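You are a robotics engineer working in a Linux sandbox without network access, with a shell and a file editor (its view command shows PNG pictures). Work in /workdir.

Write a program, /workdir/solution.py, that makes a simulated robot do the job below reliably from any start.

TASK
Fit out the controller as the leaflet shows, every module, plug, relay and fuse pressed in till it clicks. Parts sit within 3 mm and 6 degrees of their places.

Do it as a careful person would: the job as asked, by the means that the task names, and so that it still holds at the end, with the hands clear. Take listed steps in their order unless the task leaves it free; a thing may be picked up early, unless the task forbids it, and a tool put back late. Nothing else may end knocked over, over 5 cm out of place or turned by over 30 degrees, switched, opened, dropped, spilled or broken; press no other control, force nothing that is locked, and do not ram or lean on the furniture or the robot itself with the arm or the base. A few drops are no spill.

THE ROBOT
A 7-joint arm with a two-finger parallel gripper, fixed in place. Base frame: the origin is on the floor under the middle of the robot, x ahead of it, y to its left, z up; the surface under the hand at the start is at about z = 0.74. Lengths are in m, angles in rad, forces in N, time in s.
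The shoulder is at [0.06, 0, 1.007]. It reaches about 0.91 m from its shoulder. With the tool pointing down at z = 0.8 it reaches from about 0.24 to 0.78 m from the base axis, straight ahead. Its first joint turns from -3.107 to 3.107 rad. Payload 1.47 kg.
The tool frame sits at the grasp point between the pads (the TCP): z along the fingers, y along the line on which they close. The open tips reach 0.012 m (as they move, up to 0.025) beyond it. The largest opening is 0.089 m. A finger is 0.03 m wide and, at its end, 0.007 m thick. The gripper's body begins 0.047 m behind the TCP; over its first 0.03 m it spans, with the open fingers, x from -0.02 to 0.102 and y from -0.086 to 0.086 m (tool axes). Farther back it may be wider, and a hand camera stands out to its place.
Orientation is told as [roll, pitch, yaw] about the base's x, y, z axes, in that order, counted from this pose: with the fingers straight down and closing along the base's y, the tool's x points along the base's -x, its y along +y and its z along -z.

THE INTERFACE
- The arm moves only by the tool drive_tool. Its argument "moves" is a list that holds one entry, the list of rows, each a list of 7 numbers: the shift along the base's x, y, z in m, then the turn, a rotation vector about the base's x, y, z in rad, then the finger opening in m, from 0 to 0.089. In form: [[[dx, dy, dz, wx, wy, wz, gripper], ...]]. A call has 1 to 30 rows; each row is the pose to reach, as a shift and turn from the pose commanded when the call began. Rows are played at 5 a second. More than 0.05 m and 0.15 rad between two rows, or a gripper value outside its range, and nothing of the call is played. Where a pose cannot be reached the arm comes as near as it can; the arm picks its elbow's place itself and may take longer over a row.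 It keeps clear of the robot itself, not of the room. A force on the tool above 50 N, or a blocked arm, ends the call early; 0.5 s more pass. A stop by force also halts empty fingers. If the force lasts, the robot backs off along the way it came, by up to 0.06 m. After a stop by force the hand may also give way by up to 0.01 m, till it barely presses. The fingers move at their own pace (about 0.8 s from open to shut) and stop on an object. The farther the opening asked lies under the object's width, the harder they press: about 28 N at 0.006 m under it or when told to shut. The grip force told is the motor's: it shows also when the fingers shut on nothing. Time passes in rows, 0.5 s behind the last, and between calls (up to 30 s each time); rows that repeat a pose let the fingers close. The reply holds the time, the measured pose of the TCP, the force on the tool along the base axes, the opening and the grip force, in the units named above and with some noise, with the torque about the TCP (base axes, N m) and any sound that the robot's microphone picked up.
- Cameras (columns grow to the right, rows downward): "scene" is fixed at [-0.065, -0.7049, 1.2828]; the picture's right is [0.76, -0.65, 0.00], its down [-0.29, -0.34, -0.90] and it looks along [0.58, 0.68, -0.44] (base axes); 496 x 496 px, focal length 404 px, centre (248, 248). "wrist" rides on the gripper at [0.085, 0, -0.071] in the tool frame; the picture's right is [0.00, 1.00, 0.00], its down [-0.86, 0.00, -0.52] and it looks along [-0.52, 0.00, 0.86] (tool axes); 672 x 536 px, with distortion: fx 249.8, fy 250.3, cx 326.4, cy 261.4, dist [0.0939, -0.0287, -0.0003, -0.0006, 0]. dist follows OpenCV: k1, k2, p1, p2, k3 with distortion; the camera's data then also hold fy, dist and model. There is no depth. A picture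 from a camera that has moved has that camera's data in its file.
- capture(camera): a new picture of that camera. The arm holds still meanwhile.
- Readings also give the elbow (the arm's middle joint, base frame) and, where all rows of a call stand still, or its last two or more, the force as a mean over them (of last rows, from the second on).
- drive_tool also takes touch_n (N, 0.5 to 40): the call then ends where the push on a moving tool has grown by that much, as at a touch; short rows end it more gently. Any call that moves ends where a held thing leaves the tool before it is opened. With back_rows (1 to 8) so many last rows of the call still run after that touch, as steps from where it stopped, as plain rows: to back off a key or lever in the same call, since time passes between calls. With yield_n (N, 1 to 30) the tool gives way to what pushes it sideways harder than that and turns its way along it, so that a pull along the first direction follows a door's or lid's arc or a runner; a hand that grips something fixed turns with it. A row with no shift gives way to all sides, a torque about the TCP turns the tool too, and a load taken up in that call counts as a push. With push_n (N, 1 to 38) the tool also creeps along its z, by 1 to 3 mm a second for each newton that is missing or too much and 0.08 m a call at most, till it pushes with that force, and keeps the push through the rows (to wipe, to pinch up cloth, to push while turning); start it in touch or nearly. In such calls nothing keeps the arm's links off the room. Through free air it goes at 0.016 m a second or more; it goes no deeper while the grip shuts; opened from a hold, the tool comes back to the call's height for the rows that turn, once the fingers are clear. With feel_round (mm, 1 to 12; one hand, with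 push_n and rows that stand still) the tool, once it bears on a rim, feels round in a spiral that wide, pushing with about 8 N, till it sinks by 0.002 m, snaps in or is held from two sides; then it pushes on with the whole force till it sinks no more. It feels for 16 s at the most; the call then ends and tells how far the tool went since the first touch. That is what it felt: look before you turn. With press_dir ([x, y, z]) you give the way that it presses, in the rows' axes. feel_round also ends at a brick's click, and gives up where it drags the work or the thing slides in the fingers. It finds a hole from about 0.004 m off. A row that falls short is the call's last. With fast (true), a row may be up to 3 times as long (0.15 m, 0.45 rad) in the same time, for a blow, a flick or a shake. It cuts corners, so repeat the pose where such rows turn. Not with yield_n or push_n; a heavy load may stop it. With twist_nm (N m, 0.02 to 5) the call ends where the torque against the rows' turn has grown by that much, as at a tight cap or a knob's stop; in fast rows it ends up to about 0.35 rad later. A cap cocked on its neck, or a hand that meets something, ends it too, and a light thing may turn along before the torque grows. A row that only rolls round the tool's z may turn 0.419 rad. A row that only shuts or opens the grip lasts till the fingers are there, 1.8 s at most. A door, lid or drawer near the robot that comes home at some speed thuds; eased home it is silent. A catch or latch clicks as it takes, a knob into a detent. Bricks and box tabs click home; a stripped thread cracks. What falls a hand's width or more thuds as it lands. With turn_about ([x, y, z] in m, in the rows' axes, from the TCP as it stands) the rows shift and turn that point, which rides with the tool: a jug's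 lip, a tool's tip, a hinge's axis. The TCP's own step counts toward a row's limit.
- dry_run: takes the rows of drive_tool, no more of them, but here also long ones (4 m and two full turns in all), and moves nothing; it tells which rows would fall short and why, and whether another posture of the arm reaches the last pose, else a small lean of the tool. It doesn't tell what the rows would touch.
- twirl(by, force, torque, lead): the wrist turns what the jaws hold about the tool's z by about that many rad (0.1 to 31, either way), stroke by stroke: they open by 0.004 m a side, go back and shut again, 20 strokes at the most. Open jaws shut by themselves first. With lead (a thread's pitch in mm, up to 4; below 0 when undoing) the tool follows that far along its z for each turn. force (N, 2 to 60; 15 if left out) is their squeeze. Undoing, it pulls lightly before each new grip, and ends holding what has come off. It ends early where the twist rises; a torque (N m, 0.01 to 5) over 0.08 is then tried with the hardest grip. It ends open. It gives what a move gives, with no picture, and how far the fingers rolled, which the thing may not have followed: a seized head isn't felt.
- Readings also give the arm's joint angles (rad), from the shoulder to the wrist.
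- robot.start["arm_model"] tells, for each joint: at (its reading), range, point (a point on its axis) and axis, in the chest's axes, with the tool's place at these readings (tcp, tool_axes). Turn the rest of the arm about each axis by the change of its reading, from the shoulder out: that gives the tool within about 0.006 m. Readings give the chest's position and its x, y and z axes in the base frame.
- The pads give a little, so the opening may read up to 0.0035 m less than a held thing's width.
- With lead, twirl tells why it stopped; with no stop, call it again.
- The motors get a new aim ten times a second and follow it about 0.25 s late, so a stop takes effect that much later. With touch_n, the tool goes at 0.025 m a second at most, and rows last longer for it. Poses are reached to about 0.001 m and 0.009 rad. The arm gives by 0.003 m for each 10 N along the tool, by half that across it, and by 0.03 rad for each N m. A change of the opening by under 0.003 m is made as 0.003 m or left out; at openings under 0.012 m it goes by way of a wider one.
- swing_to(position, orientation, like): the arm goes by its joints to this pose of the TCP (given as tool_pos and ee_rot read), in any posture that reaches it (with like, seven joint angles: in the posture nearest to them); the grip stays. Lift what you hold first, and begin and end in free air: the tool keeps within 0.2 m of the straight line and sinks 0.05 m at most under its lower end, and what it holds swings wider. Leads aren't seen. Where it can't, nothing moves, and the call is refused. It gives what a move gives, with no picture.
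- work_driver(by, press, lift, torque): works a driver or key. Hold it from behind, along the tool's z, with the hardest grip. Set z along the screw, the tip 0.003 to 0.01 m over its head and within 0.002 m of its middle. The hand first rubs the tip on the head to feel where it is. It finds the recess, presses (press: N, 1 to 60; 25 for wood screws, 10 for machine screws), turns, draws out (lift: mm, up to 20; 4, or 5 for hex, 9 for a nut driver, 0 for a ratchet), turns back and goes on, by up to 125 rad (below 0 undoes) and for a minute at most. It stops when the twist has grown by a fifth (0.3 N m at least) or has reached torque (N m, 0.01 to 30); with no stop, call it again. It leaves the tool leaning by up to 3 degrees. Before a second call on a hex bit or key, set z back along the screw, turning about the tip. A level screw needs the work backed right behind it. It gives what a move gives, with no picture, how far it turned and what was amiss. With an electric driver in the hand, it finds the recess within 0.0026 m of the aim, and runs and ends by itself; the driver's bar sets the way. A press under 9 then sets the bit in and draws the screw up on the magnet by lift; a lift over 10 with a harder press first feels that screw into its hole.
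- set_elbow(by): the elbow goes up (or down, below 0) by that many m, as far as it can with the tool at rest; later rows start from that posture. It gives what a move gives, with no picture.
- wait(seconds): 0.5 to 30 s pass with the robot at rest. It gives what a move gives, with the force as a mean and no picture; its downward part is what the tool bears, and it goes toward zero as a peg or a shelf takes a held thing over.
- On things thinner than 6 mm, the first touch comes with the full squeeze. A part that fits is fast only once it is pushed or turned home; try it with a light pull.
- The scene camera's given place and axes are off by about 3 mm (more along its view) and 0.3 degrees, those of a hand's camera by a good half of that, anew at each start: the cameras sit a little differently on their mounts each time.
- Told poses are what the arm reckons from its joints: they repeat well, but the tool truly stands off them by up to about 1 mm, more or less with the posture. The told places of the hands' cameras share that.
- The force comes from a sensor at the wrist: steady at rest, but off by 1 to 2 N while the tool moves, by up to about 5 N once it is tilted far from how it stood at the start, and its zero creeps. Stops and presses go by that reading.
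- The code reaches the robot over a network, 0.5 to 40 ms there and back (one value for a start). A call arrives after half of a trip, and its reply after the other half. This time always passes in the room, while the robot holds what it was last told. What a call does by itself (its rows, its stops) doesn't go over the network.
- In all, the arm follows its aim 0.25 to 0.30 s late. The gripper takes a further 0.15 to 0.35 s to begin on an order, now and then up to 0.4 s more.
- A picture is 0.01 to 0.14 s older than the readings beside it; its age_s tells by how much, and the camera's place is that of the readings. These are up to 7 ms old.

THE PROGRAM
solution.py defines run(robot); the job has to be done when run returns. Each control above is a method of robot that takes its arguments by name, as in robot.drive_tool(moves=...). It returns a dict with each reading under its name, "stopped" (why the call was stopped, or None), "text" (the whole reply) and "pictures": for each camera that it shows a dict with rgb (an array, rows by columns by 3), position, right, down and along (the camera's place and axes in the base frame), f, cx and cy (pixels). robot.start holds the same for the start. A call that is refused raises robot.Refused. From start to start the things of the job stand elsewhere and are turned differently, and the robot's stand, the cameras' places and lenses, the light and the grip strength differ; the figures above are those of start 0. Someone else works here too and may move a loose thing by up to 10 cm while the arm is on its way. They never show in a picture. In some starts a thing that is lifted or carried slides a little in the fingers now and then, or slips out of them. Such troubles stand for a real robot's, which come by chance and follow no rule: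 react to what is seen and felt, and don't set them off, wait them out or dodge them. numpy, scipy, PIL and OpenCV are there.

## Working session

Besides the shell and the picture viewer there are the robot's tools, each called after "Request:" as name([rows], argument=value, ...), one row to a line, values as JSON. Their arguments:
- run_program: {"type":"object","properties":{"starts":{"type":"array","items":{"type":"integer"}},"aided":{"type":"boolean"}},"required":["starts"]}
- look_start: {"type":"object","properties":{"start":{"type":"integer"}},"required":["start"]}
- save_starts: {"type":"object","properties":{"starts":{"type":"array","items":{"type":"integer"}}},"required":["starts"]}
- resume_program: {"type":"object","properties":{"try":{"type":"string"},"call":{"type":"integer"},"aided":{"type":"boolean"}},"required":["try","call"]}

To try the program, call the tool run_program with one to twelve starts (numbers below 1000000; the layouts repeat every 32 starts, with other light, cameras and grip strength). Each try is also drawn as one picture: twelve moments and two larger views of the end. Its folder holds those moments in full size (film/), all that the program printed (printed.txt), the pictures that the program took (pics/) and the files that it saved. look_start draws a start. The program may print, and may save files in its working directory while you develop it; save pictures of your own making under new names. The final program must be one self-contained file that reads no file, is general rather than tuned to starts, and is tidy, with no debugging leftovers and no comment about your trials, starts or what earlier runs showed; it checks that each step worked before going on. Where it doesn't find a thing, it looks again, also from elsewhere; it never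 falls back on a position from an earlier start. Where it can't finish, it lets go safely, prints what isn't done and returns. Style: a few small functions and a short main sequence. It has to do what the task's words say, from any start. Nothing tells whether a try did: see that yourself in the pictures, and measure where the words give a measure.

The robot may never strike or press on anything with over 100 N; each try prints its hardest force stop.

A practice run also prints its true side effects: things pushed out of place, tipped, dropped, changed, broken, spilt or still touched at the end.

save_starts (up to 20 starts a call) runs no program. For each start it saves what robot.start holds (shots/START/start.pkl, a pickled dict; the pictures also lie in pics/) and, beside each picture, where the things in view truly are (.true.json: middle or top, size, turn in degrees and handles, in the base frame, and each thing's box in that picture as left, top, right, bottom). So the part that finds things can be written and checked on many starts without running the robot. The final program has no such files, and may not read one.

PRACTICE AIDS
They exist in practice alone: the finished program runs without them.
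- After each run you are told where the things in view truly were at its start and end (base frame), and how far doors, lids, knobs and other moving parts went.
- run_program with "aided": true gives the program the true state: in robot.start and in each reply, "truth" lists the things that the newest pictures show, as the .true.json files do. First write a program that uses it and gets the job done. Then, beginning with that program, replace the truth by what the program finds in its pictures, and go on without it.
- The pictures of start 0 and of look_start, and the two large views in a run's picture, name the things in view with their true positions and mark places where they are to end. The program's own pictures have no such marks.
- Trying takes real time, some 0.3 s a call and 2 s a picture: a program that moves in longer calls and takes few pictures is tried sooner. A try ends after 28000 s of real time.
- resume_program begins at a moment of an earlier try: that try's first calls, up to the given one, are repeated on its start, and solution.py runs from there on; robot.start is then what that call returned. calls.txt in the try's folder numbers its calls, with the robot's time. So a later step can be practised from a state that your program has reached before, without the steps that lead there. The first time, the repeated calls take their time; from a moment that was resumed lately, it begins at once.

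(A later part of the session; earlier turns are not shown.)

```bash
cd /workdir && cat src/40_plan.py src/45_cell.py
```

```text
# ---------------------------------------------------------------- planning

Grips = namedtuple("Grips", "tools costs offsets")
Move = namedtuple("Move", "grip axis goal")
PLAY = 0.0045
MARGIN = 0.014


def gripping_boxes(width):
    """The room that the hand needs to open round a part of that width and to shut on it."""
    return hand_boxes(min(OPEN, width + 2 * PLAY)) + finger_boxes(width)[:2]


def grip_table(kind, axis):
    """Tool poses, in the part's frame, that hold it firmly with the fingers closing along an axis."""
    width = kind.size[axis]
    side, angle, deep, across = grid((-1, 1), np.arange(72) * np.pi / 36,
                                     np.arange(-12, 9, 2) * MM, np.arange(-24, 25, 4) * MM).T
    closing = np.outer(side, np.eye(3)[axis])
    along = np.outer(np.cos(angle), np.eye(3)[axis - 1]) + np.outer(np.sin(angle), np.eye(3)[axis - 2])
    axes = np.stack([np.cross(closing, along), closing, along], -1)
    tools = pose(along * (deep - tip_length(width))[:, None] + axes[..., 0] * across[:, None], axes)
    pad = apply(tools, grid(np.arange(-13.5, 14, 3), [0], -np.arange(1.5, 36, 3)) * MM + UP * tip_length(width))
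    touching = (np.abs(pad) < kind.size / 2 - 0.5 * MM).all(-1)
    area = touching.sum(1) * 9.0
    middle = (pad * touching[..., None]).sum(1) / np.maximum(touching.sum(1), 1)[:, None]
    offsets = np.linalg.norm(middle[:, :2], axis=1)
    costs = -np.log(area + 1) + 60 * offsets + 15 * np.abs(across) + 0.8 * (axis != 1)
    keep = np.flatnonzero((area > 110) & (np.linalg.norm(middle, axis=1) < 0.028))
    keep = keep[clearance(tools[keep], palm_boxes(width), kind.bulk, 0.008) > 0.007]
    if kind.extras:
        keep = keep[clearance(tools[keep], finger_boxes(width + 2 * PLAY), kind.extras, 0.005) > 0.0035]
    return Grips(tools[keep], costs[keep], offsets[keep])


def usable_grips(kind, axis, places, pushing):
    """The grips along an axis that the arm can reach at all places, and their costs."""
    grips, costs, offsets = kind.grips[axis]
    keep = np.flatnonzero(offsets < (0.003 if pushing else 1))
    for place in places:
        keep = keep[grips[keep, :3, 2] @ place[2, :3] < -0.42]
    grips, costs = grips[keep], costs[keep]
    for place in places:
        tools = place @ grips
        far = np.maximum(stretch(tools), stretch(raised(tools, 0.06)))
        costs = costs + 1.5 * (1 + tools[:, 2, 2]) + 0.15 * twist(tools) ** 2 + 15 * np.maximum(far - 0.62, 0)
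        costs[(far > REACH) | (np.abs(twist(tools)) > 2.8)] = np.inf
    order = np.argsort(costs)[:np.isfinite(costs).sum()]
    return grips[order], costs[order]


def best_grip(kind, start, goal, obstacles, kinematics, pushing=False):
    """The best move that takes a part from one pose to another in a single hold, or None."""
    found = []
    for axis in range(3):
        if max(abs(start[2, axis]), abs(goal[2, axis])) > 0.65:
            continue
        grips, costs = usable_grips(kind, axis, (start, goal), pushing)
        hand = gripping_boxes(kind.size[axis])
        for first in range(0, len(grips), 400):
            batch, cost = grips[first:first + 400], costs[first:first + 400]
            for place, height in itertools.product((start, goal), (0, 0.02, 0.045)):
                room = clearance(raised(place @ batch, height), hand, obstacles, 0.005) if len(batch) else cost
                batch, cost = batch[room > 0.0015], (cost + (height == 0) * 200 * (0.005 - room))[room > 0.0015]
            solved = (k for k in np.argsort(cost)[:6]
                      if all(kinematics.solve(place @ batch[k]) is not None for place in (start, goal)))
            best = next(solved, None)
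            if best is not None:
                found.append((cost[best], Move(batch[best], axis, goal)))
                break
    return min(found, key=lambda entry: entry[0])[1] if found else None


def turns_needed(frame):
    """How many quarter turns would stand a part upright."""
    return int(round(np.arccos(np.clip(frame[2, 2], -1, 1)) / (np.pi / 2)))


def free_spots(obstacles):
    """A few places on the table with the most room around them, well within reach."""
    spots = grid(np.arange(0.38, 0.63, 0.02), np.arange(-0.46, 0.47, 0.02), [TABLE + 0.02])
    room = np.min([outside(spots, box) for box in obstacles if box is not ROOM[0]], 0)
    worth = np.minimum(room, 0.12) - 0.2 * np.abs(np.linalg.norm(spots[:, :2], axis=1) - 0.54)
    worth += RANDOM.uniform(0, 0.01, len(spots))
    chosen = []
    for _ in range(4):
        chosen.append(spots[worth.argmax()])
        worth[np.linalg.norm(spots - chosen[-1], axis=1) < 0.12] = -1
    return chosen


def plan_move(kind, start, seat, obstacles, kinematics):
    """The first move of the shortest series that brings a part to its seat, or None."""
    def first_move(frame, spare):
        if not spare:
            return best_grip(kind, frame, seat, obstacles, kinematics, True) if frame[2, 2] > 0.6 else None
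        for k, rest in enumerate(rests):
            if turns_needed(rest) < spare and rest[2, :3] @ frame[2, :3] > -0.5:
                move = best_grip(kind, frame, rest, obstacles, kinematics)
                if move and (k, spare) not in leads_on:
                    leads_on[k, spare] = bool(first_move(rest, spare - 1))
                if move and leads_on[k, spare]:
                    return move
        return None

    move, leads_on = first_move(start, 0), {}
    if move:
        return move
    yaws, spots = sorted(np.arange(-5, 7) * np.pi / 6, key=abs), free_spots(obstacles)
    rests = [resting(kind, spot, turn(UP * (heading(spot) + yaw)) @ face)
             for face in FACES for yaw in yaws for spot in spots]
    rests = [rest for rest in rests if clearance(raised(rest, 0.02)[None], kind.bulk, obstacles)[0] > 0.015]
    return next(filter(None, (first_move(start, spare) for spare in (1, 2, 3))), None)


def plan_route(arm, goal, riding, obstacles, detour):
    """The lowest way to a goal or to above it: how far to rise first, then (pose, joints) for each swing."""
    kinematics, heights = arm.kinematics, np.array([0, 0.02, 0.04, 0.06, 0.085, 0.11, 0.15, 0.2])

    def stations(frame, like=None):
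        poses = pose(np.outer(heights, UP)) @ frame
        free = np.flatnonzero(clearance(poses, riding, obstacles) > MARGIN + 2 * MM)
        solved = [(heights[k], poses[k], kinematics.solve(poses[k], like)) for k in free]
        return [station for station in solved if station[2] is not None]

    def clear(*joints):
        return all(clearance(kinematics.sweep(*leg), riding, obstacles, MARGIN + MM).min() > MARGIN
                   for leg in zip(joints, joints[1:]))

    pairs = sorted(itertools.product(stations(arm.tool, arm.joints), stations(goal)),
                   key=lambda pair: pair[0][0] + pair[1][0])
    for (rise, _, first), (_, end, last) in pairs[:0 if detour else 24]:
        if clear(first, last):
            return rise, [(end, last)]
    bearing = (heading(arm.tool[:3, 3]) + heading(goal[:3, 3])) / 2
    for ((rise, _, first), (_, end, last)), radius in itertools.product(pairs, np.roll((0.42, 0.55, 0.48), -detour)):
        via = pose((radius * np.cos(bearing), radius * np.sin(bearing), TABLE + 0.21), attitude(bearing, 0.15))
        middle = kinematics.solve(via)
        if middle is not None and clear(first, middle, last):
            return rise, [(via, middle), (end, last)]
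    raise Trouble("there is no clear way")


# ---------------------------------------------------------------- what is known of the table

Hold = namedtuple("Hold", "part axis held view")
SURE, DOUBTFUL, LOST, MISSING, HELD, SEATED = "sure", "doubtful", "lost", "missing", "held", "seated"
EVERYWHERE = grid(np.arange(0.25, 0.98, 0.006), np.arange(-0.61, 0.6, 0.006), TABLE + np.array([0.012, 0.03, 0.05, 0.085]))
SURVEY = [(0.72, 0.2), (0.68, 0.38), (0.56, 0.4), (0.4, 0.36), (0.42, 0.15),
          (0.42, -0.17), (0.4, -0.38), (0.56, -0.42), (0.68, -0.42), (0.72, -0.24)]


class Part:
    """One part of the kit: its last known pose and how far that can be trusted."""

    def __init__(self, kind):
        self.kind, self.pose, self.state = kind, None, MISSING


class Cell:
    """The arm, its camera and all that stands on the table."""

    def __init__(self, robot):
        self.robot, self.arm = robot, Arm(robot)
        self.eye = Eye(robot.start["pictures"]["wrist"], self.arm.tool)
        self.parts = [Part(kind) for kind in ORDER for _ in kind.seats]
        self.board, self.board_boxes, self.leaflet_boxes, self.hold = None, [], [], None

    def among(self, *states):
        return [part for part in self.parts if part.state in states]

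    def solids(self, skip=None):
        return [box for part in self.among(SURE, DOUBTFUL, SEATED) if part is not skip
                for box in placed(part.pose, part.kind.bulk)]

    def obstacles(self, skip=None):
        return ROOM + self.board_boxes + self.leaflet_boxes + self.solids(skip)

    def match(self, part, views):
        return Match(part.kind, views, self.solids(part), self.board_boxes, self.leaflet_boxes)

    def check(self, arrived=True):
        """Make sure that a move arrived and that the hand still has what it had."""
        if self.hold and self.arm.gap < self.hold.part.kind.size[self.hold.axis] - 0.005:
            part, self.hold = self.hold.part, None
            part.pose, part.state = self.arm.tool, LOST
            raise Trouble("it slipped out of the fingers")
        if not arrived:
            raise Trouble("the hand did not get where it should")

    def travel(self, goal, opening=None, wary=False):
        """Go to a tool pose, or to the lowest clear one above it, and change the opening on the way."""
        arm, hold, refusals = self.arm, self.hold, 0
        riding = hand_boxes(arm.gap) + (placed(hold.held, hold.part.kind.bulk) if hold else hand_boxes(opening))
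        for _ in range(8):
            rise, swings = plan_route(arm, goal, riding, self.obstacles() + (CLUTTER if wary else []), refusals)
            if rise:
                self.check(arm.drive(raised(arm.tool, rise + 3 * MM)))
                continue
            if not hold and opening != arm.opening:
                arm.set_fingers(opening)
            try:
                for swing in swings:
                    self.check(arm.swing(*swing))
                return arm.rest()
            except self.robot.Refused:
                refusals += 1
        raise Trouble("there is no clear way")

    def look(self):
        return View(self.eye, self.robot.capture(camera="wrist")["pictures"]["wrist"], self.arm.gap)

    def views_from(self, stands):
        """Pictures from those of some (camera place, yaw, pitch) that the arm can reach."""
        for place, yaw, pitch in stands:
            try:
                self.travel(pose(place, attitude(yaw, pitch)) @ pose(-CAMERA), OPEN, wary=True)
            except Trouble:
                continue
            yield self.look()

    def views_round(self, spot, distance):
        """Three pictures of a spot from different sides."""
        ways = [(heading(spot) + yaw, pitch) for yaw, pitch in
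                [(-0.9, 0.7), (0, -0.2), (0.9, 0.7), (0, 0.1), (0, 0.6), (-0.4, 0.9), (0.4, 0.9), (0, 1.1)]]
        stands = [(spot - distance * attitude(yaw, pitch - 0.28)[:, 2], yaw, pitch) for yaw, pitch in ways]
        return list(itertools.islice(self.views_from(stands), 3))

    def find_fixtures(self):
        """Find the leaflet and the board, and calibrate the camera on the board's contacts."""
        for y in (0, 0.1, -0.1):
            views = list(self.views_from([((0.57, y, 1.08), 0, 0.85), ((0.58, y, 1.06), 0, 0.3)]))
            self.eye.table = np.median(views[-1].image[views[-1].open * views[-1].on_table > 0.99], 0)
            board_worth, board = find_board(views[-1])
            leaflet_worth, leaflet = find_leaflet(views, board)
            if board_worth > 0.7 and leaflet_worth > 0.5:
                break
        else:
            raise Trouble("the controller and its leaflet are not to be seen")
        self.leaflet_boxes = placed(leaflet, LEAFLET)
        stands = [(apply(board, np.array([(x, y, 0.195)]))[0], heading(board[:3, 0]) + yaw, 0.25) for x, y, yaw in
                  [(0.02, -0.09, 0), (0, -0.13, -0.7), (0, -0.02, 0.7), (0, 0.02, -0.7), (0, 0.13, 0.7), (-0.02, 0.09, 0)]]
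        self.board = calibrate(self.eye, list(self.views_from(stands)), board)
        self.board_boxes = placed(self.board, BOARD)

    def confirm(self, part, views):
        """Bring a part's pose up to date from pictures, or note that it is no longer there."""
        match = self.match(part, views)
        match.focus(part.pose[:3, 3])
        if match.used and match.colours(part.pose[None])[0, 1] > 0.55 * len(match.used):
            frame = match.refine(part.pose)
            if match.quality(frame).sum() < 0.45:
                part.state = LOST
            else:
                part.pose = frame

    def review(self, views, spot, radius):
        """Check the loose parts round a spot against some pictures."""
        for part in self.among(SURE, DOUBTFUL):
            if length((part.pose[:3, 3] - spot)[:2]) < radius:
                self.confirm(part, views)

    def search(self, part, views, region, guess=None):
        """Look for a part in some pictures; tell how well they show it, 0 if they don't."""
        worth, frame = find_part(self.match(part, views), region, guess)
        if worth < 0.33:
            return 0
        if not part.kind.keyed and frame[:3, 0] @ self.board[:3, 0] < 0:
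            frame = frame @ pose(axes=turn(UP * np.pi))
        part.pose, part.state = frame, DOUBTFUL
        return worth

    def survey(self):
        """Look over the whole table for the parts whose places are not known."""
        spots = np.array(SURVEY) + RANDOM.uniform(-0.015, 0.015, (len(SURVEY), 2))
        views = list(self.views_from([((x, y, 1.02), np.arctan2(y, x), 0.35) for x, y in spots]))
        self.review(views, np.zeros(3), np.inf)
        for part in self.among(LOST, MISSING):
            part.state = MISSING
            if self.search(part, views, EVERYWHERE) > 0.5 and part.pose[2, 2] > 0.999:
                part.state = SURE

    def examine(self, part):
        """Look for a part where it was last, from high up if it is lost and from close by otherwise."""
        distance, radius = (0.3, 0.22) if part.state is LOST else (0.19, 0.05)
        doubtful = part.state is DOUBTFUL
        spot = part.pose[:3, 3] if doubtful else np.r_[part.pose[:2, 3], TABLE + 0.02]
        views, part.state = self.views_round(spot, distance), MISSING
        near = EVERYWHERE[length((EVERYWHERE - spot)[:, :2]) < radius]
        if views and self.search(part, views, near, part.pose if doubtful else None) and doubtful:
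            part.state = SURE
        self.review(views, spot, radius)

    def locate(self, kind):
        """Make sure where a part of a kind is, and of all that has been moved."""
        for _ in range(12):
            wanted = [part for part in self.parts if part.kind is kind]
            doubtful = [part for part in wanted if part.state is DOUBTFUL]
            if self.among(LOST) or doubtful:
                self.examine((self.among(LOST) + doubtful)[0])
            elif any(part.state is SURE for part in wanted):
                return [part for part in wanted if part.state is SURE]
            else:
                self.survey()
        raise Trouble("it is nowhere to be seen")
```

```bash
cd /workdir && cat src/50_main.py && cat hooks.py exp8.py dev.py
```

```text
# ---------------------------------------------------------------- the job

def choose(cell, kind, seat):
    """The part to take next and its move: one for the seat, or else a neighbour that is in its way."""
    parts, kinematics = cell.locate(kind), cell.arm.kinematics
    for planner in (lambda *job: best_grip(*job, pushing=True), plan_move):
        for part in sorted(parts, key=lambda part: length(part.pose[:3, 3] - seat[:3, 3])):
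            move = planner(kind, part.pose, seat, cell.obstacles(part), kinematics)
            if move:
                return part, move
    gaps = {other: length(other.pose[:3, 3] - parts[0].pose[:3, 3]) for other in cell.among(SURE, DOUBTFUL)}
    for other in sorted(gaps, key=gaps.get)[1:4]:
        obstacles = cell.obstacles(other)
        for spot in free_spots(cell.obstacles()):
            move = best_grip(other.kind, other.pose, pose((*spot[:2], other.pose[2, 3]), other.pose[:3, :3]),
                             obstacles, kinematics)
            if move:
                return other, move
    parts[0].state = DOUBTFUL
    raise Trouble("the hand has no room to take it")


def pick(cell, part, move):
    """Take a part with the planned grip, looking at it before and after."""
    arm, planned, width = cell.arm, part.pose, part.kind.size[move.axis]
    cell.travel(raised(planned @ move.grip, 0.07), min(OPEN, width + 2 * PLAY))
    cell.review([cell.look()], planned[:3, 3], 0.13)
    if cell.among(LOST) or apart(part.pose, planned)[0] > 0.004:
        raise Trouble("things are not where they were")
    part.state = LOST
    cell.check(arm.drive(raised(part.pose @ move.grip, 0.05), touch_n=6) and arm.drive(part.pose @ move.grip, touch_n=6))
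    arm.set_fingers(0)
    view = cell.look()
    held = find_held(cell.match(part, [view]), part.pose, move.axis)
    if held is None or not width - 0.004 < arm.gap < width + 0.002:
        arm.set_fingers(width + 2 * PLAY)
        raise Trouble("the fingers did not shut on it squarely")
    cell.hold, part.state = Hold(part, move.axis, held, view), HELD


def measure_hold(cell):
    """Where the part now sits in the hand."""
    part, axis, held, before = cell.hold
    likeness, held = follow_slide(part.kind, held, axis, before, cell.look())
    cell.check()
    return held


def carry(cell, goal, height):
    """Bring the held part to a height above a goal; returns the tool pose that puts it at the goal."""
    cell.travel(raised(goal, height) @ inverse(cell.hold.held))
    tool = goal @ inverse(measure_hold(cell))
    cell.check(cell.arm.drive(raised(tool, height), touch_n=8))
    return tool


def release(cell, frame, state):
    """Let go of the held part, which is at a pose, and rise from it."""
    (part, axis, _, _), cell.hold = cell.hold, None
    part.pose, part.state = frame, state
    cell.arm.set_fingers(part.kind.size[axis] + 2 * PLAY)
    cell.arm.drive(raised(cell.arm.tool, 0.055))


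def set_down(cell, rest):
    """Stand the held part on the table."""
    tool = carry(cell, rest, 0.012)
    cell.arm.drive(raised(tool, -4 * MM), touch_n=3)
    cell.check()
    release(cell, rest, DOUBTFUL)


def press_flat(cell, part):
    """Press a part that has snapped in down with the fingertips, so that it sits flat."""
    opening, top = (0.012, 35 * MM) if part.kind.keyed else (0, part.kind.size[2] / 2)
    tool = part.pose @ pose(UP * (top + tip_length(opening)), attitude(0, 0))
    cell.travel(raised(tool, 0.02), opening)
    cell.arm.drive(raised(tool, -3 * MM), touch_n=3)
    cell.arm.press(yield_n=3)
    cell.arm.drive(raised(cell.arm.tool, 0.04))


def insert(cell, seat):
    """Feel the held part into its socket and push it until it snaps."""
    arm, part, snaps = cell.arm, cell.hold.part, cell.arm.snaps
    for _ in range(5):
        arm.drive(carry(cell, seat, part.kind.depth + 4 * MM), touch_n=3)
        arm.press(feel_round=5)
        if arm.snaps > snaps:
            return release(cell, seat, SEATED)
        arm.drive(raised(arm.tool, 0.03))
    raise Trouble("it does not snap home")


def let_go(cell):
    """Put back what the hand still holds, and rise clear of the parts."""
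    arm = cell.arm
    try:
        if cell.hold:
            set_down(cell, cell.hold.part.pose)
    except Trouble:
        if cell.hold:
            arm.drive(raised(arm.tool, TABLE - arm.tool[2, 3]), touch_n=3)
            release(cell, arm.tool @ cell.hold.held, LOST)
    arm.drive(raised(arm.tool, np.clip(TABLE + 0.12 - arm.tool[2, 3], 0, 0.06)))


def fit(cell, kind, seat):
    """Bring a part of a kind into a seat, starting afresh whenever something goes wrong."""
    for _ in range(14):
        try:
            part, move = choose(cell, kind, seat)
            pick(cell, part, move)
            if move.goal is seat:
                insert(cell, seat)
                press_flat(cell, part)
                return True
            set_down(cell, move.goal)
        except Trouble as trouble:
            print(f"{kind.name}: {trouble}")
            let_go(cell)
    return False


def run(robot):
    cell, steps = Cell(robot), [(kind, seat) for kind in ORDER for seat in kind.seats]
    try:
        cell.find_fixtures()
        while steps and fit(cell, steps[0][0], cell.board @ steps[0][1]):
            steps.pop(0)
        cell.travel(pose((0.45, 0, 1.0), attitude(0, 0)), OPEN)
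    except Trouble as trouble:
        print(trouble)
    print("Not fitted: " + ", ".join(kind.name for kind, _ in steps) if steps else "All parts are fitted.")


# ================= dev hooks
import pickle, time, zlib
np.set_printoptions(precision=1, suppress=True, linewidth=200)
_NAMES={'grey power module':'power module','orange supply plug':'supply plug','black processor module':'processor module','purple memory key':'memory key','blue input module':'input module','blue terminal plug':'blue plug','red output module':'output module','red terminal plug':'red plug','yellow analogue module':'analogue module','yellow terminal plug':'yellow plug','green bus module':'bus module','green terminal plug':'green plug','plug-in relay':'relay'}
class _D: limit=2000; n=0; t0=time.time(); time=0; truth=None; cell=None; log=open('log.txt','w',buffering=1)
_print=print
def _log(*a): _print(f'[{_D.time:.0f}|{time.time()-_D.t0:.0f}|p{_D.n}]',*a,file=_D.log)
def print(*a): _log('PRINT',*a); _print(*a)
def _P(P): return 'None' if P is None else f'{P[:3,3]*1000} yaw{np.degrees(heading(P[:3,0])):.0f} up{np.round(P[2,:3],2).tolist()}'
def _err(kind,P):
    ts=[t for t in _D.truth or [] if _NAMES.get(t['name'])==kind.name]
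    if not ts or P is None: return ''
    t=min(ts,key=lambda t:length(np.array(t['centre'])-P[:3,3]))
    c=(P@np.r_[0.0015*kind.keyed,0,0.0035*kind.keyed,1])[:3]
    return f" ERR{(c-t['centre'])*1000} dyaw{wrapped(heading(P[:3,0])-np.radians(t['yaw']+90))*57.3:.0f} tilt{t['tilt']}"
_note=Arm.note
def _note2(self,reply):
    _note(self,reply); _D.time=reply['time']; _D.reply=reply
    e=[l for l in reply['text'].split('\n') if l and not l.startswith(('time','tool_pos','ee_rot','force','torque','finger_gap','gripper_force','joint','elbow','chest')) and 'mean' not in l]
    e=[x for x in e if not any(w in x for w in ('as much as was asked','heard: snap','it sank and bears','since the first touch'))]
    if e and _D.time>0: _log('   reply',[x[:110] for x in e])
    if getattr(_D,'goal',None) is not None: _log('     ',(self.tool[:3,3]-_D.goal[:3,3])*1000,self.force,np.degrees(turn_between(_D.goal,self.tool)))
Arm.note=_note2
_press=Arm.press
def _press2(self,**k):
    s=self.snaps; t=self.tool; _press(self,**k); _log('  press',k,'snaps',self.snaps-s,'went',(self.tool-t)[:3,3]*1000,self.force)
Arm.press=_press2
_swing=Arm.swing
def _swing2(self,goal,joints):
    try: r=_swing(self,goal,joints)
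    except self.robot.Refused as e: _log('   REFUSED',str(e)[:300],np.round(self.joints,2).tolist(),np.round(joints,2).tolist()); raise
    if not r or np.abs(self.joints-joints).max()>0.4: _log('   swing',r,np.round(self.joints-joints,2).tolist(),apart(self.tool,goal))
    return r
Arm.swing=_swing2
_drive=Arm.drive
def _drive2(self,goal,**k):
    r=_drive(self,goal,**k)
    if not r and getattr(_D,'goal',None) is None: _log('   drive fell short',(self.tool[:3,3]-goal[:3,3])*1000,np.degrees(turn_between(goal,self.tool)),self.force)
    return r
Arm.drive=_drive2
def _look(self):
    r=self.robot.capture(camera='wrist'); pic=r['pictures']['wrist']; _D.truth=r.get('truth'); _D.cell=self; _D.n+=1
    pickle.dump(dict(pic={k:v for k,v in pic.items() if k!='rgb'},png=cv2.imencode('.png',pic['rgb'])[1],tool=self.arm.tool,gap=self.arm.gap,joints=self.arm.joints,truth=_D.truth,mount=self.eye.mount,to_tool=self.eye.to_tool,table=self.eye.table,board=self.board,leaflet=[tuple(b) for b in self.leaflet_boxes],parts=[(p.kind.name,p.pose,p.state) for p in self.parts],held=self.hold and self.hold.held),open(f'p{_D.n:03d}.pkl','wb'))
    if time.time()-_D.t0>_D.limit: raise RuntimeError('dev time limit')
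    v=View(self.eye,pic,self.arm.gap); v.n=_D.n; return v
Cell.look=_look
def _wrap(owner,name,before=None,after=None):
    f=getattr(owner,name) if owner else globals()[name]
    def g(*a,**k):
        if before: before(*a,**k)
        r=f(*a,**k)
        if after: after(r,*a,**k)
        return r
    setattr(owner,name,g) if owner else globals().__setitem__(name,g)
_wrap(None,'find_board',after=lambda r,*a:_log('board',round(r[0],2),_P(r[1])))
_wrap(None,'find_leaflet',after=lambda r,*a:_log('leaflet',round(r[0],2),_P(r[1])))
_wrap(None,'calibrate',after=lambda r,eye,*a:_log('calibrated',_P(r),eye.mount[:3,3]*1000))
_wrap(None,'find_part',after=lambda r,m,region,*a:_log(' find',m.kind.name,[v.n for v in m.views],'region',np.round(np.r_[region.mean(0)[:2],np.ptp(region[:,0])/2],3).tolist(),round(r[0],2),_P(r[1]),_err(m.kind,r[1])))
_wrap(Match,'refine',after=lambda r,m,f:_log('  refine',m.kind.name,np.round(m.quality(r),2).tolist(),'moved',(r-f)[:3,3]*1000,_err(m.kind,r),'DENIED' if m.quality(r).sum()<0.45 else ''))
_wrap(None,'choose',after=lambda r,cell,kind,seat:_log('MOVE',r[0].kind.name,'seat' if r[1].goal is seat else 'to '+_P(r[1].goal),'from',_P(r[0].pose),'axis',r[1].axis,f'lean {np.degrees(np.arccos(min(1,-(r[0].pose@r[1].grip)[2,2]))):.0f} twist {twist(r[0].pose@r[1].grip):.1f} tip',(r[1].grip@np.r_[0,0,tip_length(r[0].kind.size[r[1].axis]),1])[:3]*1000))
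_wrap(None,'follow_slide',after=lambda r,kind,held,axis,before,now:_log('  slide',round(r[0],2),(inverse(held)@r[1])[:3,3]*1000,np.degrees(turn_between(held,r[1])),_err(kind,now.tool@r[1])))
_wrap(None,'find_held',after=lambda r,m,f,axis:_log('  held',None if r is None else ((m.views[0].tool@r-f)[:3,3]*1000,np.round(m.quality(m.views[0].tool@r),2).tolist(),_err(m.kind,m.views[0].tool@r))))
_wrap(None,'pick',after=lambda r,cell,*a:_log('  gripped',cell.arm.gap,_D.reply['gripper_force']))
_wrap(Cell,'examine',before=lambda cell,part:_log(' EXAMINE',part.kind.name,part.state))
_wrap(Cell,'survey',before=lambda cell:_log(' SURVEY'))
_R=np.random.default_rng(int(time.time()*1000)%100000)
_D.limit=3000
def _truthof(kind,near):
    ts=[t for t in _D.truth or [] if _NAMES.get(t['name'])==kind.name]
    return min(ts,key=lambda t:length(np.array(t['centre'])-near)) if ts else None
def _drop(cell,seat):
    part=cell.hold.part; a=part.pose[:3,3]; b=seat[:3,3]
    for _ in range(100):
        p=a+(b-a)*_R.uniform(0.3,0.97)+_R.normal(size=3)*0.01
        q=(inverse(cell.board)@np.r_[p,1])[:3]
        if -0.15<q[0]<0.07 and abs(q[1])<0.2: break
    p[2]=b[2]+0.03
    cell.travel(pose(p,turn(_R.normal(size=3)*0.08)@seat[:3,:3])@inverse(cell.hold.held))
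    _log('DROP',part.kind.name,(cell.arm.tool@cell.hold.held)[:3,3]*1000)
    arm=cell.arm; d=unit((b-a)*(1,1,0))
    arm.opening=min(OPEN,arm.gap+0.008); arm.play([np.r_[d*0.008*k,0,0,0] for k in (1,2,3,4)]); arm.aim=arm.tool
    arm.set_fingers(0); cell.check()
def _locate(self, kind):
    for _ in range(4):
        wanted = [part for part in self.parts if part.kind is kind]
        doubtful = [part for part in wanted if part.state is DOUBTFUL]
        if self.among(LOST) or doubtful: self.examine((self.among(LOST) + doubtful)[0])
        elif any(part.state is SURE for part in wanted): return [part for part in wanted if part.state is SURE]
        else: self.survey()
    raise KeyError
Cell.locate=_locate
def run(robot):
    cell=Cell(robot); cell.find_fixtures(); cell.survey()
    x=[t for t in robot.start['truth'] if 'power' in t['name']][0]['centre'][0]
    A=abs(x-0.812)<0.002
    for kind,seat in [(kind,cell.board@seat) for kind in ORDER for seat in kind.seats]:
        if A and kind in PLUGS: continue
        drops=(2 if A else 0) if kind.keyed else (1 if A or kind is RELAY else 2)
        fails=0; part=None
        for _ in range(9):
            try:
                part,move=choose(cell,kind,seat); pick(cell,part,move)
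                if part.kind is kind and drops: drops-=1; _drop(cell,seat)
                if move.goal is seat: insert(cell,seat); _log('DONE',kind.name); break
                set_down(cell,move.goal)
            except Trouble as t:
                print(kind.name,t); let_go(cell); fails+='slipped' not in str(t)
                if fails>2: break
            except KeyError: break
        if part is not None and part.state is not SEATED:
            _log('ABANDON',kind.name,_truthof(kind,part.pose[:3,3])); t=_truthof(kind,part.pose[:3,3])
            if t and length(t['centre']-part.pose[:3,3])>0.01 and kind is not RELAY: part.pose=pose(t['centre'])
            part.state=SEATED
import pickle, glob, sys, time, json, os
for f in sorted(glob.glob('/workdir/src/[1-5]*.py')): exec(compile(open(f).read(),f,'exec'))
np.set_printoptions(precision=2,suppress=True,linewidth=200)
NAMES={'grey power module':'power module','orange supply plug':'supply plug','black processor module':'processor module','purple memory key':'memory key','blue input module':'input module','blue terminal plug':'blue plug','red output module':'output module','red terminal plug':'red plug','yellow analogue module':'analogue module','yellow terminal plug':'yellow plug','green bus module':'bus module','green terminal plug':'green plug','plug-in relay':'relay'}
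KIND={k.name:k for k in ORDER}
def tpose(t):
    kind=KIND[NAMES[t['name']]]
    R=turn(UP*np.radians(t['yaw']+90)); p=np.array(t['centre']); p[2]=t['foot_top_z'][0]+kind.size[2]/2
    if kind.keyed: p=p-R[:,0]*0.0015
    return kind,pose(p,R)
def pk(f): return pickle.load(open(f,'rb'))
def truth0(s): return [tpose(t) for t in json.load(open(f'/workdir/shots/{s}/pics/000_scene.true.json'))['things']]
import viz
def rec(run,n):
    r=pk(f'/workdir/runs/{run}/p{n:03d}.pkl'); r['pic']['rgb']=cv2.imdecode(r['png'],1); return r
def rview(run,n,eye=None):
    r=rec(run,n)
    if eye is None: eye=Eye(r['pic'],r['tool']); eye.mount=r['mount']; eye.table=r['table']; eye.to_tool=r.get('to_tool',eye.to_tool)
    v=View(eye,r['pic'],r['gap']); v.r=r; return v
def draw(v,boxes,im,col=(255,255,255),sc=1,off=(0,0)):
    for b in boxes:
        c=apply(b.pose,grid(*np.outer(b.half,(-1,1))))
        for i in range(8):
            for j in (1,2,4):
                if i<i^j:
                    u=(v.project(np.linspace(c[i],c[i^j],8))-off+0.5)*sc-0.5
                    if np.abs(u).max()<3000: cv2.polylines(im,[(u*8).astype(np.int32)],False,col,1,cv2.LINE_AA,3)
def sheet(run,ns,crop=(40,420,136,536),cols=4,sc=1,f='v/a.png'):
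    ims=[]
    for n in ns:
        im=np.ascontiguousarray(rec(run,n)['pic']['rgb'][crop[0]:crop[1],crop[2]:crop[3]]); im=cv2.resize(im,None,fx=sc,fy=sc,interpolation=cv2.INTER_AREA if sc<1 else cv2.INTER_CUBIC); cv2.putText(im,str(n),(4,16),0,0.6,(255,0,255),2); ims.append(im)
    ims+=[ims[0]*0]*(-len(ims)%cols)
    viz.save(f,np.vstack([np.hstack(ims[i:i+cols]) for i in range(0,len(ims),cols)]))
```

```bash
cd /workdir && ls runs && grep -E "PRINT|DROP|DONE|ABANDON|find |MOVE|REFUSED|swing False|fell short" runs/017_start6/log.txt | cut -c1-230 | tail -n +60 | head -120
```

```text
002_start1
003_start4
004_start4
005_start4
006_start4
007_start4
008_start0
008_start1
008_start12
008_start2
008_start3
008_start5
008_start6
008_start8
009_start1
010_start1
011_start0
011_start2
011_start3
011_start6
011_start7
011_start9
012_start1
013_start1
014_start1
015_start6
015_start9
016_start6
016_start9
017_start6
017_start9
[507|562|p99] DROP input module [497.  -19.1 814.7]
[513|570|p100]    drive fell short [ 1.5  0.1 15.7] [-0.2 -0.1  0. ] [ 0.1 -0.7 -1.2]
[513|570|p100] PRINT input module the hand did not get where it should
[518|577|p101]    drive fell short [ 1.2 -0.6  4.3] [ 0.2  0.3 -0. ] [-0.6 -0.7  0.2]
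[519|578|p101]    drive fell short [ 0.4 -0.1 59.5] [-0.  -0.1 -0. ] [-0.2 -0.7 -0.4]
[536|594|p104]  find input module [102, 103, 104] region [0.408, -0.021, 0.174] 0.78 [336.1 -10.7 768. ] yaw-12 up[0.0, 0.0, 1.0]  ERR[-0.4  0.   0.5] dyaw-0 tilt0
[553|607|p107]  find input module [105, 106, 107] region [0.337, -0.011, 0.045] 0.67 [336.  -10.8 768. ] yaw-12 up[0.0, 0.0, 1.0]  ERR[-0.5 -0.1  0.5] dyaw-0 tilt0
[553|608|p107] MOVE input module seat from [336.1 -10.8 768.1] yaw-12 up[0.0, 0.0, 1.0] axis 1 lean 0 twist 0.2 tip [-0.  0. -8.]
[572|629|p110]    drive fell short [0.1 0.8 8.5] [-0.2 -0.1  0. ] [ 0.4 -0.2 -1.9]
[580|640|p110] DONE input module
[580|640|p110] MOVE output module seat from [ 661.  -482.   767.9] yaw-3 up[0.0, 0.0, 1.0] axis 1 lean 20 twist -0.7 tip [ 4.4  0.  -0.5]
[595|655|p112] DROP output module [ 663.3 -118.1  834. ]
[598|659|p112] PRINT output module it slipped out of the fingers
[615|675|p115]  find output module [113, 114, 115] region [0.658, -0.087, 0.216] 0.49 [658.3 -69.7 754. ] yaw1 up[-0.0, -1.0, -0.0]  ERR[ -0.3  -8.1 -26. ] dyaw112 tilt90
[628|693|p118]  find output module [116, 117, 118] region [0.658, -0.07, 0.048] 0.87 [658.2 -64.2 780.9] yaw-180 up[0.01, 1.0, -0.0]  ERR[-3.3 -2.7  0.9] dyaw-69 tilt90
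[628|700|p118] MOVE output module to [600. 280. 754.] yaw25 up[0.0, 1.0, 0.0] from [658.2 -64.2 780.9] yaw-180 up[0.01, 1.0, -0.0] axis 0 lean 1 twist 1.5 tip [ 0. -8. 16.]
[655|723|p120]    REFUSED it found no way there; nothing moved [-0.05, 0.47, -0.04, 1.48, 0.02, 1.2, 1.48] [0.4, 1.03, -0.12, 1.06, -1.22, 2.02, -0.87]
[661|731|p120] DROP output module [647.9 -57.4 963.9]
[664|734|p120] PRINT output module it slipped out of the fingers
[679|753|p123]  find output module [121, 122, 123] region [0.615, -0.047, 0.216] 0.47 [593.2 -45.4 783. ] yaw0 up[-1.0, -0.0, -0.0]  ERR[-13.3   0.9 -15.5] dyaw-173 tilt0
[700|773|p126]  find output module [124, 125, 126] region [0.593, -0.046, 0.048] 0.4 [593.6 -45.8 783.3] yaw0 up[-1.0, -0.0, -0.0]  ERR[-12.8   0.6 -15.2] dyaw-173 tilt0
[700|774|p126] MOVE output module to [600. 280. 768.] yaw-5 up[0.0, 0.0, 1.0] from [593.6 -45.8 783.3] yaw0 up[-1.0, -0.0, -0.0] axis 1 lean 65 twist 0.0 tip [7.3 0.  3.4]
[721|793|p128]    REFUSED it found no way there; nothing moved [-0.16, 0.15, 0.08, 2.75, 0.03, -0.89, -0.02] [0.58, 0.46, -0.07, 1.99, -0.58, 0.39, -2.04]
[727|801|p128]    swing False [0.02, -0.02, -0.02, -0.02, 0.01, 0.03, -0.02] (np.float64(0.017874795694608134), np.float64(0.023219906848415923))
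[727|801|p128] PRINT output module the hand did not get where it should
[727|801|p128]    REFUSED it found no way there; nothing moved [0.6, 0.44, -0.1, 1.97, -0.57, 0.42, -2.05] [-0.2, 0.12, 0.14, 2.75, 0.05, -0.86, -0.03]
[740|819|p129]    drive fell short [ 0.4 -0.2  4.5] [-0.1 -0.2 -0.1] [-0.5 -0.6  0.6]
[761|841|p132]  find output module [130, 131, 132] region [0.593, -0.046, 0.048] 0.42 [593.9 -45.9 783.6] yaw0 up[-1.0, -0.0, -0.0]  ERR[-12.6  -0.7 -14.9] dyaw-175 tilt0
[761|841|p132] MOVE output module to [600. 300. 768.] yaw-3 up[0.0, 0.0, 1.0] from [593.9 -45.9 783.6] yaw0 up[-1.0, -0.0, -0.0] axis 1 lean 65 twist -0.0 tip [7.3 0.  3.4]
[769|848|p132]    REFUSED it found no way there; nothing moved [-0.51, 0.08, 0.04, 2.3, 0.99, 0.83, -2.02] [-0.01, 0.34, -0.11, 2.71, -0.08, -1.05, 0.05]
[785|865|p134]    REFUSED it found no way there; nothing moved [-0.04, 0.15, -0.09, 2.74, -0.09, -0.88, 0.04] [0.61, 0.48, -0.07, 1.95, -0.57, 0.4, -2.04]
[793|877|p135]    drive fell short [ 0.4  0.5 11.7] [ 0.  -0.2  0.1] [-0.7 -0.8  0.4]
[793|877|p135] PRINT output module the hand did not get where it should
[793|878|p135]    REFUSED it found no way there; nothing moved [0.63, 0.5, -0.1, 1.95, -0.56, 0.38, -2.04] [0.06, 0.11, -0.19, 2.75, -0.09, -0.85, 0.05]
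[807|896|p136]    drive fell short [ 0.6 -0.   7.8] [-0.1 -0.2 -0.3] [-0.5 -0.6 -0.4]
[827|921|p139]  find output module [137, 138, 139] region [0.594, -0.046, 0.048] 0.51 [590.2 -44.8 791.1] yaw180 up[-0.46, 0.02, 0.89]  ERR[ 0.3 -1.7 -1.5] dyaw-0 tilt31
[827|921|p139] MOVE output module seat from [590.2 -44.8 791.1] yaw180 up[-0.46, 0.02, 0.89] axis 0 lean 29 twist -1.6 tip [0.  3.2 4.6]
[840|931|p140]    drive fell short [-0.3  0.5 26.8] [ 0.2  0.2 -0. ] [-1.2 -0.1  1.9]
[840|931|p140] PRINT output module the hand did not get where it should
[841|932|p140] ABANDON output module {'name': 'red output module', 'centre': [0.587, -0.043, 0.795], 'size': [0.028, 0.083, 0.063], 'yaw': 90.0, 'tilt': 31, 'foot_top_z': [0.746, 0.844]}
[841|933|p140] MOVE analogue module seat from [ 709.3 -387.2  768. ] yaw-12 up[0.0, 0.0, 1.0] axis 1 lean 15 twist -0.4 tip [ 5.9  0.  -6.7]
[857|949|p142] DROP analogue module [ 629.2 -152.8  814.2]
[865|959|p143]    drive fell short [-0.1 -3.  20.1] [-0.7 -1.5 -0.3] [-0.4 -3.8  1. ]
[865|959|p143] PRINT analogue module the hand did not get where it should
[866|960|p143]    swing False [0.29, -0.45, -0.01, 0.77, 0.02, -0.32, 0.07] (np.float64(0.21853672768086357), np.float64(0.17210689242358318))
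[867|962|p143]    drive fell short [  0.9  -1.  104.1] [-0.2 -0.1 -0. ] [-0.9 -0.6  0.6]
[886|979|p146]  find analogue module [144, 145, 146] region [0.682, -0.171, 0.216] 0.88 [ 674.7 -236.7  754. ] yaw172 up[0.0, -1.0, -0.0]  ERR[-2.2 -2.9 -3. ] dyaw-8 tilt95
[899|992|p149]  find analogue module [147, 148, 149] region [0.674, -0.236, 0.048] 0.79 [ 674.7 -236.5  754. ] yaw173 up[0.0, -1.0, -0.0]  ERR[-2.2 -2.8 -3. ] dyaw-7 tilt95
[899|993|p149] MOVE analogue module to [600. 280. 768.] yaw25 up[0.0, 0.0, 1.0] from [ 674.6 -236.3  754.5] yaw172 up[0.0, -1.0, -0.0] axis 0 lean 25 twist 1.2 tip [ 0.  -9.2  8.7]
[911|1005|p151] PRINT analogue module there is no clear way
[912|1007|p151]    drive fell short [-0.6 -0.1 -0.3] [-0.1 -0.  -0. ] [-0.2 -0.8 -0.1]
[928|1023|p154]  find analogue module [152, 153, 154] region [0.671, -0.249, 0.216] 0.97 [ 671.7 -242.3  754. ] yaw-4 up[0.0, 1.0, 0.0]  ERR[ 0.  -1.9  0. ] dyaw74 tilt90
[941|1035|p157]  find analogue module [155, 156, 157] region [0.672, -0.242, 0.048] 0.95 [ 671.5 -242.4  754. ] yaw-3 up[0.0, 1.0, 0.0]  ERR[-0.2 -2.   0. ] dyaw75 tilt90
[941|1036|p157] MOVE analogue module to [600. 300. 768.] yaw27 up[0.0, 0.0, 1.0] from [ 671.6 -242.4  755. ] yaw-4 up[0.0, 1.0, 0.0] axis 0 lean 25 twist 1.1 tip [0.  0.2 8.9]
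[957|1052|p159]    swing False [-0.38, 1.08, 0.03, -1.26, 0.18, 0.49, 0.72] (np.float64(0.27401501819131135), np.float64(1.1857146515913544))
[957|1052|p159] PRINT analogue module it slipped out of the fingers
[958|1053|p159]    drive fell short [-2.9 -8.  -4.5] [-0.5  0.5 -0.7] [ 0.  -0.7  0.4]
[973|1068|p162]  find analogue module [160, 161, 162] region [0.644, -0.129, 0.219] 0.48 [647.4 -84.7 754. ] yaw23 up[0.0, -1.0, 0.0]  ERR[  3.4   9.1 -26. ] dyaw-154 tilt90
[986|1088|p165]  find analogue module [163, 164, 165] region [0.648, -0.084, 0.048] 0.92 [644.  -95.6 781.1] yaw19 up[-0.02, -1.0, 0.01]  ERR[ 0.2 -1.8  1.1] dyaw-158 tilt90
[986|1097|p165] MOVE analogue module to [580. 280. 754.] yaw26 up[0.0, -1.0, 0.0] from [643.9 -95.7 781.1] yaw19 up[-0.02, -1.0, 0.01] axis 0 lean 1 twist 1.1 tip [ 0.  8. 16.]
[1019|1127|p168]    drive fell short [1.3 0.9 4.3] [-0.1 -0.1 -0.1] [-0.1 -1.1  1.1]
[1019|1127|p168] PRINT analogue module the hand did not get where it should
[1029|1141|p169]    drive fell short [ 1.  -0.3  4.1] [-0.1 -0.3  0. ] [-0.6 -0.3  1.3]
[1032|1144|p169] ABANDON analogue module {'name': 'yellow analogue module', 'centre': [0.644, -0.091, 0.875], 'size': [0.028, 0.083, 0.063], 'yaw': -54.0, 'tilt': 87, 'foot_top_z': [0.859, 0.891]}
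[1045|1157|p172]  find bus module [170, 171, 172] region [0.4, -0.46, 0.048] 0.64 [ 400.2 -460.6  768. ] yaw24 up[0.0, 0.0, 1.0]  ERR[-0.4 -1.   0.5] dyaw0 tilt0
[1045|1157|p172] MOVE bus module seat from [ 400.1 -460.5  768.7] yaw24 up[0.0, 0.0, 1.0] axis 0 lean 5 twist 0.2 tip [ 0.   0.2 -2. ]
[1061|1175|p174] DROP bus module [ 608.6 -195.8  813.8]
[1064|1178|p174] PRINT bus module it slipped out of the fingers
[1082|1196|p177]  find bus module [175, 176, 177] region [0.631, -0.173, 0.219] 0.83 [ 613.1 -243.6  754. ] yaw-5 up[0.0, 1.0, 0.0]  ERR[ 0.3 -3.3 -2. ] dyaw180 tilt95
[1095|1210|p180]  find bus module [178, 179, 180] region [0.613, -0.243, 0.045] 0.73 [ 613.9 -243.4  754. ] yaw174 up[-0.0, -1.0, 0.0]  ERR[-2.  -2.7 -2. ] dyaw-1 tilt95
[1095|1210|p180] MOVE bus module to [ 380. -460.  768.] yaw-50 up[0.0, 0.0, 1.0] from [ 613.  -243.3  756.4] yaw175 up[-0.0, -1.0, 0.0] axis 0 lean 45 twist -2.2 tip [ 0.  -1.4  7.1]
[1105|1221|p182] PRINT bus module there is no clear way
[1111|1229|p183]    drive fell short [ 0.8 -0.5  4.2] [-0.2 -0.2  0.2] [ 0.  -0.6  0.3]
[1130|1244|p186]  find bus module [184, 185, 186] region [0.613, -0.243, 0.045] 0.9 [ 613.7 -245.2  754. ] yaw-5 up[0.0, 1.0, 0.0]  ERR[-0.2 -1.8  0. ] dyaw-162 tilt90
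[1130|1245|p186] MOVE bus module to [ 380. -460.  768.] yaw-50 up[0.0, 0.0, 1.0] from [ 613.7 -245.3  754.9] yaw-5 up[0.0, 1.0, 0.0] axis 0 lean 45 twist -2.2 tip [0.  1.4 7.1]
[1153|1266|p189]    drive fell short [0.8 0.4 4.9] [-0.2  0.2  0. ] [-0.2 -0.3  1.2]
[1170|1280|p192]  find bus module [190, 191, 192] region [0.379, -0.46, 0.045] 0.59 [ 380.3 -459.   768. ] yaw-50 up[0.0, 0.0, 1.0]  ERR[-1.8 -0.2  0.5] dyaw-0 tilt0
[1170|1280|p192] MOVE bus module seat from [ 380.9 -459.8  769. ] yaw-51 up[0.0, 0.0, 1.0] axis 1 lean 50 twist -0.1 tip [11.3  0.   1. ]
[1193|1302|p195]    drive fell short [1.  0.7 7.2] [-0.1 -0.1 -0.2] [ 2.1 -0.7 -2.7]
[1213|1327|p195] DONE bus module
[1213|1328|p195] MOVE relay seat from [462.4 114.5 759. ] yaw-18 up[0.0, 0.0, 1.0] axis 1 lean 5 twist 0.6 tip [-0.3  0.  -4. ]
[1230|1343|p197] DROP relay [499.6 122.5 806. ]
[1233|1345|p197] PRINT relay it slipped out of the fingers
[1248|1364|p200]  find relay [198, 199, 200] region [0.532, 0.13, 0.216] 0.38 [411.1 145.  751. ] yaw-131 up[-0.0, -1.0, -0.0]  ERR[ 11.1 -46.   -7. ] dyaw-130 tilt0
[1272|1381|p203]  find relay [201, 202, 203] region [0.411, 0.145, 0.048] 0.5 [410.6 144.7 751. ] yaw50 up[-0.0, 1.0, 0.0]  ERR[ 10.6 -46.3  -7. ] dyaw51 tilt0
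[1272|1381|p203] MOVE relay seat from [400.2 189.6 759.4] yaw-1 up[0.0, 0.0, 1.0] axis 1 lean 5 twist 0.6 tip [-0.5  0.   6. ]
[1292|1398|p206]    drive fell short [0.6 0.5 8.9] [-0.1 -0.2  0.1] [ 0.4 -0.5  1.2]
[1310|1416|p206] DONE relay
[1310|1416|p206] MOVE relay seat from [ 464.9 -158.7  759.2] yaw-16 up[0.0, 0.0, 1.0] axis 1 lean 5 twist -0.1 tip [-0.3  0.  -4. ]
[1326|1428|p208] DROP relay [505.7  21.8 806. ]
[1328|1430|p208] PRINT relay it slipped out of the fingers
[1343|1448|p211]  find relay [209, 210, 211] region [0.516, 0.052, 0.219] 0.61 [703.6  48.8 764.3] yaw-77 up[-0.47, -0.67, -0.58]  ERR[164.6 -83.2 -12.7] dyaw-77 tilt1
[1365|1474|p214]  find relay [212, 213, 214] region [0.704, 0.049, 0.045] 0.27 [680.9  24.7 758. ] yaw-92 up[0.0, -0.0, -1.0]  ERR[ 141.9 -107.3  -19. ] dyaw-92 tilt1
[1365|1474|p214] MOVE relay seat from [408.7 380.1 758.4] yaw20 up[0.0, 0.0, 1.0] axis 1 lean 5 twist 0.5 tip [-0.3  0.  -4. ]
[1394|1502|p217]    drive fell short [0.1 0.7 8.7] [-0. -0.  0.] [0.1 1.2 2.1]
[1414|1529|p217] DONE relay
[1414|1530|p217] MOVE relay seat from [ 625.1 -375.2  759.3] yaw-0 up[0.0, 0.0, 1.0] axis 1 lean 5 twist -0.6 tip [ 0.3  0.  -4. ]
[1429|1546|p219] DROP relay [ 568.8 -150.7  865.8]
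[1432|1548|p219] PRINT relay it slipped out of the fingers
[1447|1569|p222]  find relay [220, 221, 222] region [0.557, -0.117, 0.216] 0.27 [676.9  26.  758. ] yaw38 up[-0.0, 0.0, -1.0]  ERR[137.9 -60.  -19. ] dyaw38 tilt1
[1447|1577|p222] MOVE relay to [ 380. -460.  751.] yaw-50 up[0.0, 1.0, 0.0] from [411.7 143.9 750.2] yaw49 up[-0.0, 1.0, 0.0] axis 2 lean 5 twist -0.4 tip [-0.3 -4.   0. ]
[1483|1608|p225]    drive fell short [-0.6 -0.1  3.3] [0.2 0.  0.1] [ 0.1 -0.5  1.1]
[1500|1626|p228]  find relay [226, 227, 228] region [0.379, -0.46, 0.045] 0.47 [ 380.9 -460.   751. ] yaw130 up[0.0, -1.0, -0.0]  ERR[-193.1 -361.   -11. ] dyaw-140 tilt90
[1500|1626|p228] MOVE relay seat from [ 380.7 -460.1  751. ] yaw-50 up[-0.0, 1.0, -0.0] axis 0 lean 65 twist -2.1 tip [0.  6.2 3.7]
[1528|1646|p231]    drive fell short [ 0.5 -0.7  6.9] [-0.4  0.  -0.2] [ 0.4 -2.9  3.3]
[1547|1660|p231] DONE relay
[1576|1692|p241]  find relay [232, 233, 234, 235, 236, 237, 238, 239, 240, 241] region [0.613, -0.007, 0.363] 0.46 [466.2 124.5 754. ] yaw0 up[1.0, 0.0, 0.0]  ERR[ 0.2 -0.5  0. ] dyaw119 tilt90
[1576|1702|p241]  find relay [232, 233, 234, 235, 236, 237, 238, 239, 240, 241] region [0.613, -0.007, 0.363] 0.29 [534.2 -14.8 751. ] yaw-91 up[0.0, 1.0, -0.0]  ERR[-39.8  84.2 -11. ] dyaw-1 tilt90
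[1613|1721|p244]  find relay [242, 243, 244] region [0.466, 0.125, 0.048] 0.42 [466.7 125.  754. ] yaw0 up[1.0, 0.0, 0.0]  ERR[ 0.7 -0.   0. ] dyaw119 tilt90
[1613|1721|p244] MOVE relay to [ 380. -460.  758.] yaw-50 up[0.0, 0.0, 1.0] from [466.7 125.  754. ] yaw0 up[1.0, 0.0, 0.0] axis 1 lean 60 twist -1.3 tip [ 2.5  0.  -3.7]
[1630|1731|p246]    REFUSED it found no way there; nothing moved [-0.11, 0.22, 0.0, 2.62, 1.78, 0.96, -2.8] [0.09, 0.5, -0.01, 1.58, -0.1, 1.5, 0.1]
[1636|1736|p246] DROP relay [534.9  11.7 845.6]
[1639|1738|p246] PRINT relay it slipped out of the fingers
[1655|1749|p249]  find relay [247, 248, 249] region [0.564, -0.014, 0.216] 0.48 [443.3  12.2 751. ] yaw-65 up[0.0, 1.0, 0.0]  ERR[ 1.3 -0.8  0. ] dyaw0 tilt90
[1673|1760|p252]  find relay [250, 251, 252] region [0.443, 0.012, 0.048] 0.49 [443.4  12.6 751. ] yaw-66 up[0.0, 1.0, 0.0]  ERR[ 1.4 -0.4  0. ] dyaw-1 tilt90
[1673|1761|p252] MOVE relay to [ 400. -460.  758.] yaw-49 up[0.0, 0.0, 1.0] from [443.3  12.5 750.6] yaw-66 up[0.0, 1.0, 0.0] axis 0 lean 50 twist -0.8 tip [ 0.   4.3 -1. ]
[1697|1779|p255]    drive fell short [-0.   0.   4.3] [ 0.  -0.1 -0.2] [ 0.2 -0.6  1.3]
[1716|1792|p258]  find relay [256, 257, 258] region [0.4, -0.46, 0.048] 0.65 [ 401.5 -458.9  758. ] yaw-49 up[0.0, 0.0, 1.0]  ERR[-1.5 -1.9  0. ] dyaw-0 tilt0
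[1716|1792|p258] MOVE relay seat from [ 401.5 -459.1  759.1] yaw-49 up[0.0, 0.0, 1.0] axis 1 lean 15 twist -0.1 tip [-3.3  0.  -3. ]
[1739|1815|p261]    drive fell short [1.  0.2 8.3] [ 0.1 -0.4 -0.2] [-0.3 -0.8  1.6]
```

```bash
cd /workdir && grep -B3 "did not get where" runs/017_start6/log.txt runs/017_start9/log.txt | grep -E "reply|fell short|swing" | cut -c6-330 | head -70
```

```text
017_start6/log.txt-[453|508|p90]    swing False [0.01, 0.0, -0.01, -0.01, -0.0, 0.05, 0.01] (np.float64(0.0072679909376053495), np.float64(0.03723325565571611))
017_start6/log.txt-[513|570|p100]    drive fell short [ 1.5  0.1 15.7] [-0.2 -0.1  0. ] [ 0.1 -0.7 -1.2]
017_start6/log.txt-[727|801|p128]    swing False [0.02, -0.02, -0.02, -0.02, 0.01, 0.03, -0.02] (np.float64(0.017874795694608134), np.float64(0.023219906848415923))
017_start6/log.txt-[793|877|p135]    drive fell short [ 0.4  0.5 11.7] [ 0.  -0.2  0.1] [-0.7 -0.8  0.4]
017_start6/log.txt-[840|931|p140]    drive fell short [-0.3  0.5 26.8] [ 0.2  0.2 -0. ] [-1.2 -0.1  1.9]
017_start6/log.txt-[865|959|p143]    drive fell short [-0.1 -3.  20.1] [-0.7 -1.5 -0.3] [-0.4 -3.8  1. ]
017_start6/log.txt-[1019|1127|p168]    reply ['stops so far: 1, the hardest at 50 N']
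017_start6/log.txt-[1019|1127|p168]    drive fell short [1.3 0.9 4.3] [-0.1 -0.1 -0.1] [-0.1 -1.1  1.1]
017_start9/log.txt-[1729|1847|p253]    drive fell short [-0.1  0.5 14.6] [ 0.  -0.   0.1] [ 0.1 -0.3  1.3]
017_start9/log.txt-[1774|1883|p260]    drive fell short [ 0.6  0.4 15.1] [0.2 0.  0.1] [ 0.1 -0.2  0.8]
017_start9/log.txt-[1818|1919|p267]    drive fell short [ 0.9 -0.1 14.9] [ 0.1  0.  -0.2] [-0.4 -0.3  1.2]
017_start9/log.txt-[1912|1991|p281]    drive fell short [ 0.3  0.2 18.8] [ 0.  -0.1  0.1] [-0.4 -0.6  0.7]
017_start9/log.txt-[1955|2022|p288]    drive fell short [ 0.3  0.5 18.3] [-0.1  0.1 -0.1] [ 0.  -0.5  0.2]
017_start9/log.txt-[1997|2053|p295]    drive fell short [ 0.7  0.5 18. ] [-0.   0.2  0.2] [-0.2 -0.8  0.5]
017_start9/log.txt-[2136|2193|p312]    drive fell short [0.4 0.4 2.8] [ 0.  -0.3  0.1] [-0.5 -0.2  1. ]
017_start9/log.txt-[2258|2370|p322]    drive fell short [ 0.2 -0.   1.9] [ 0.1 -0.1 -0. ] [-0.5 -0.2  0.7]
```

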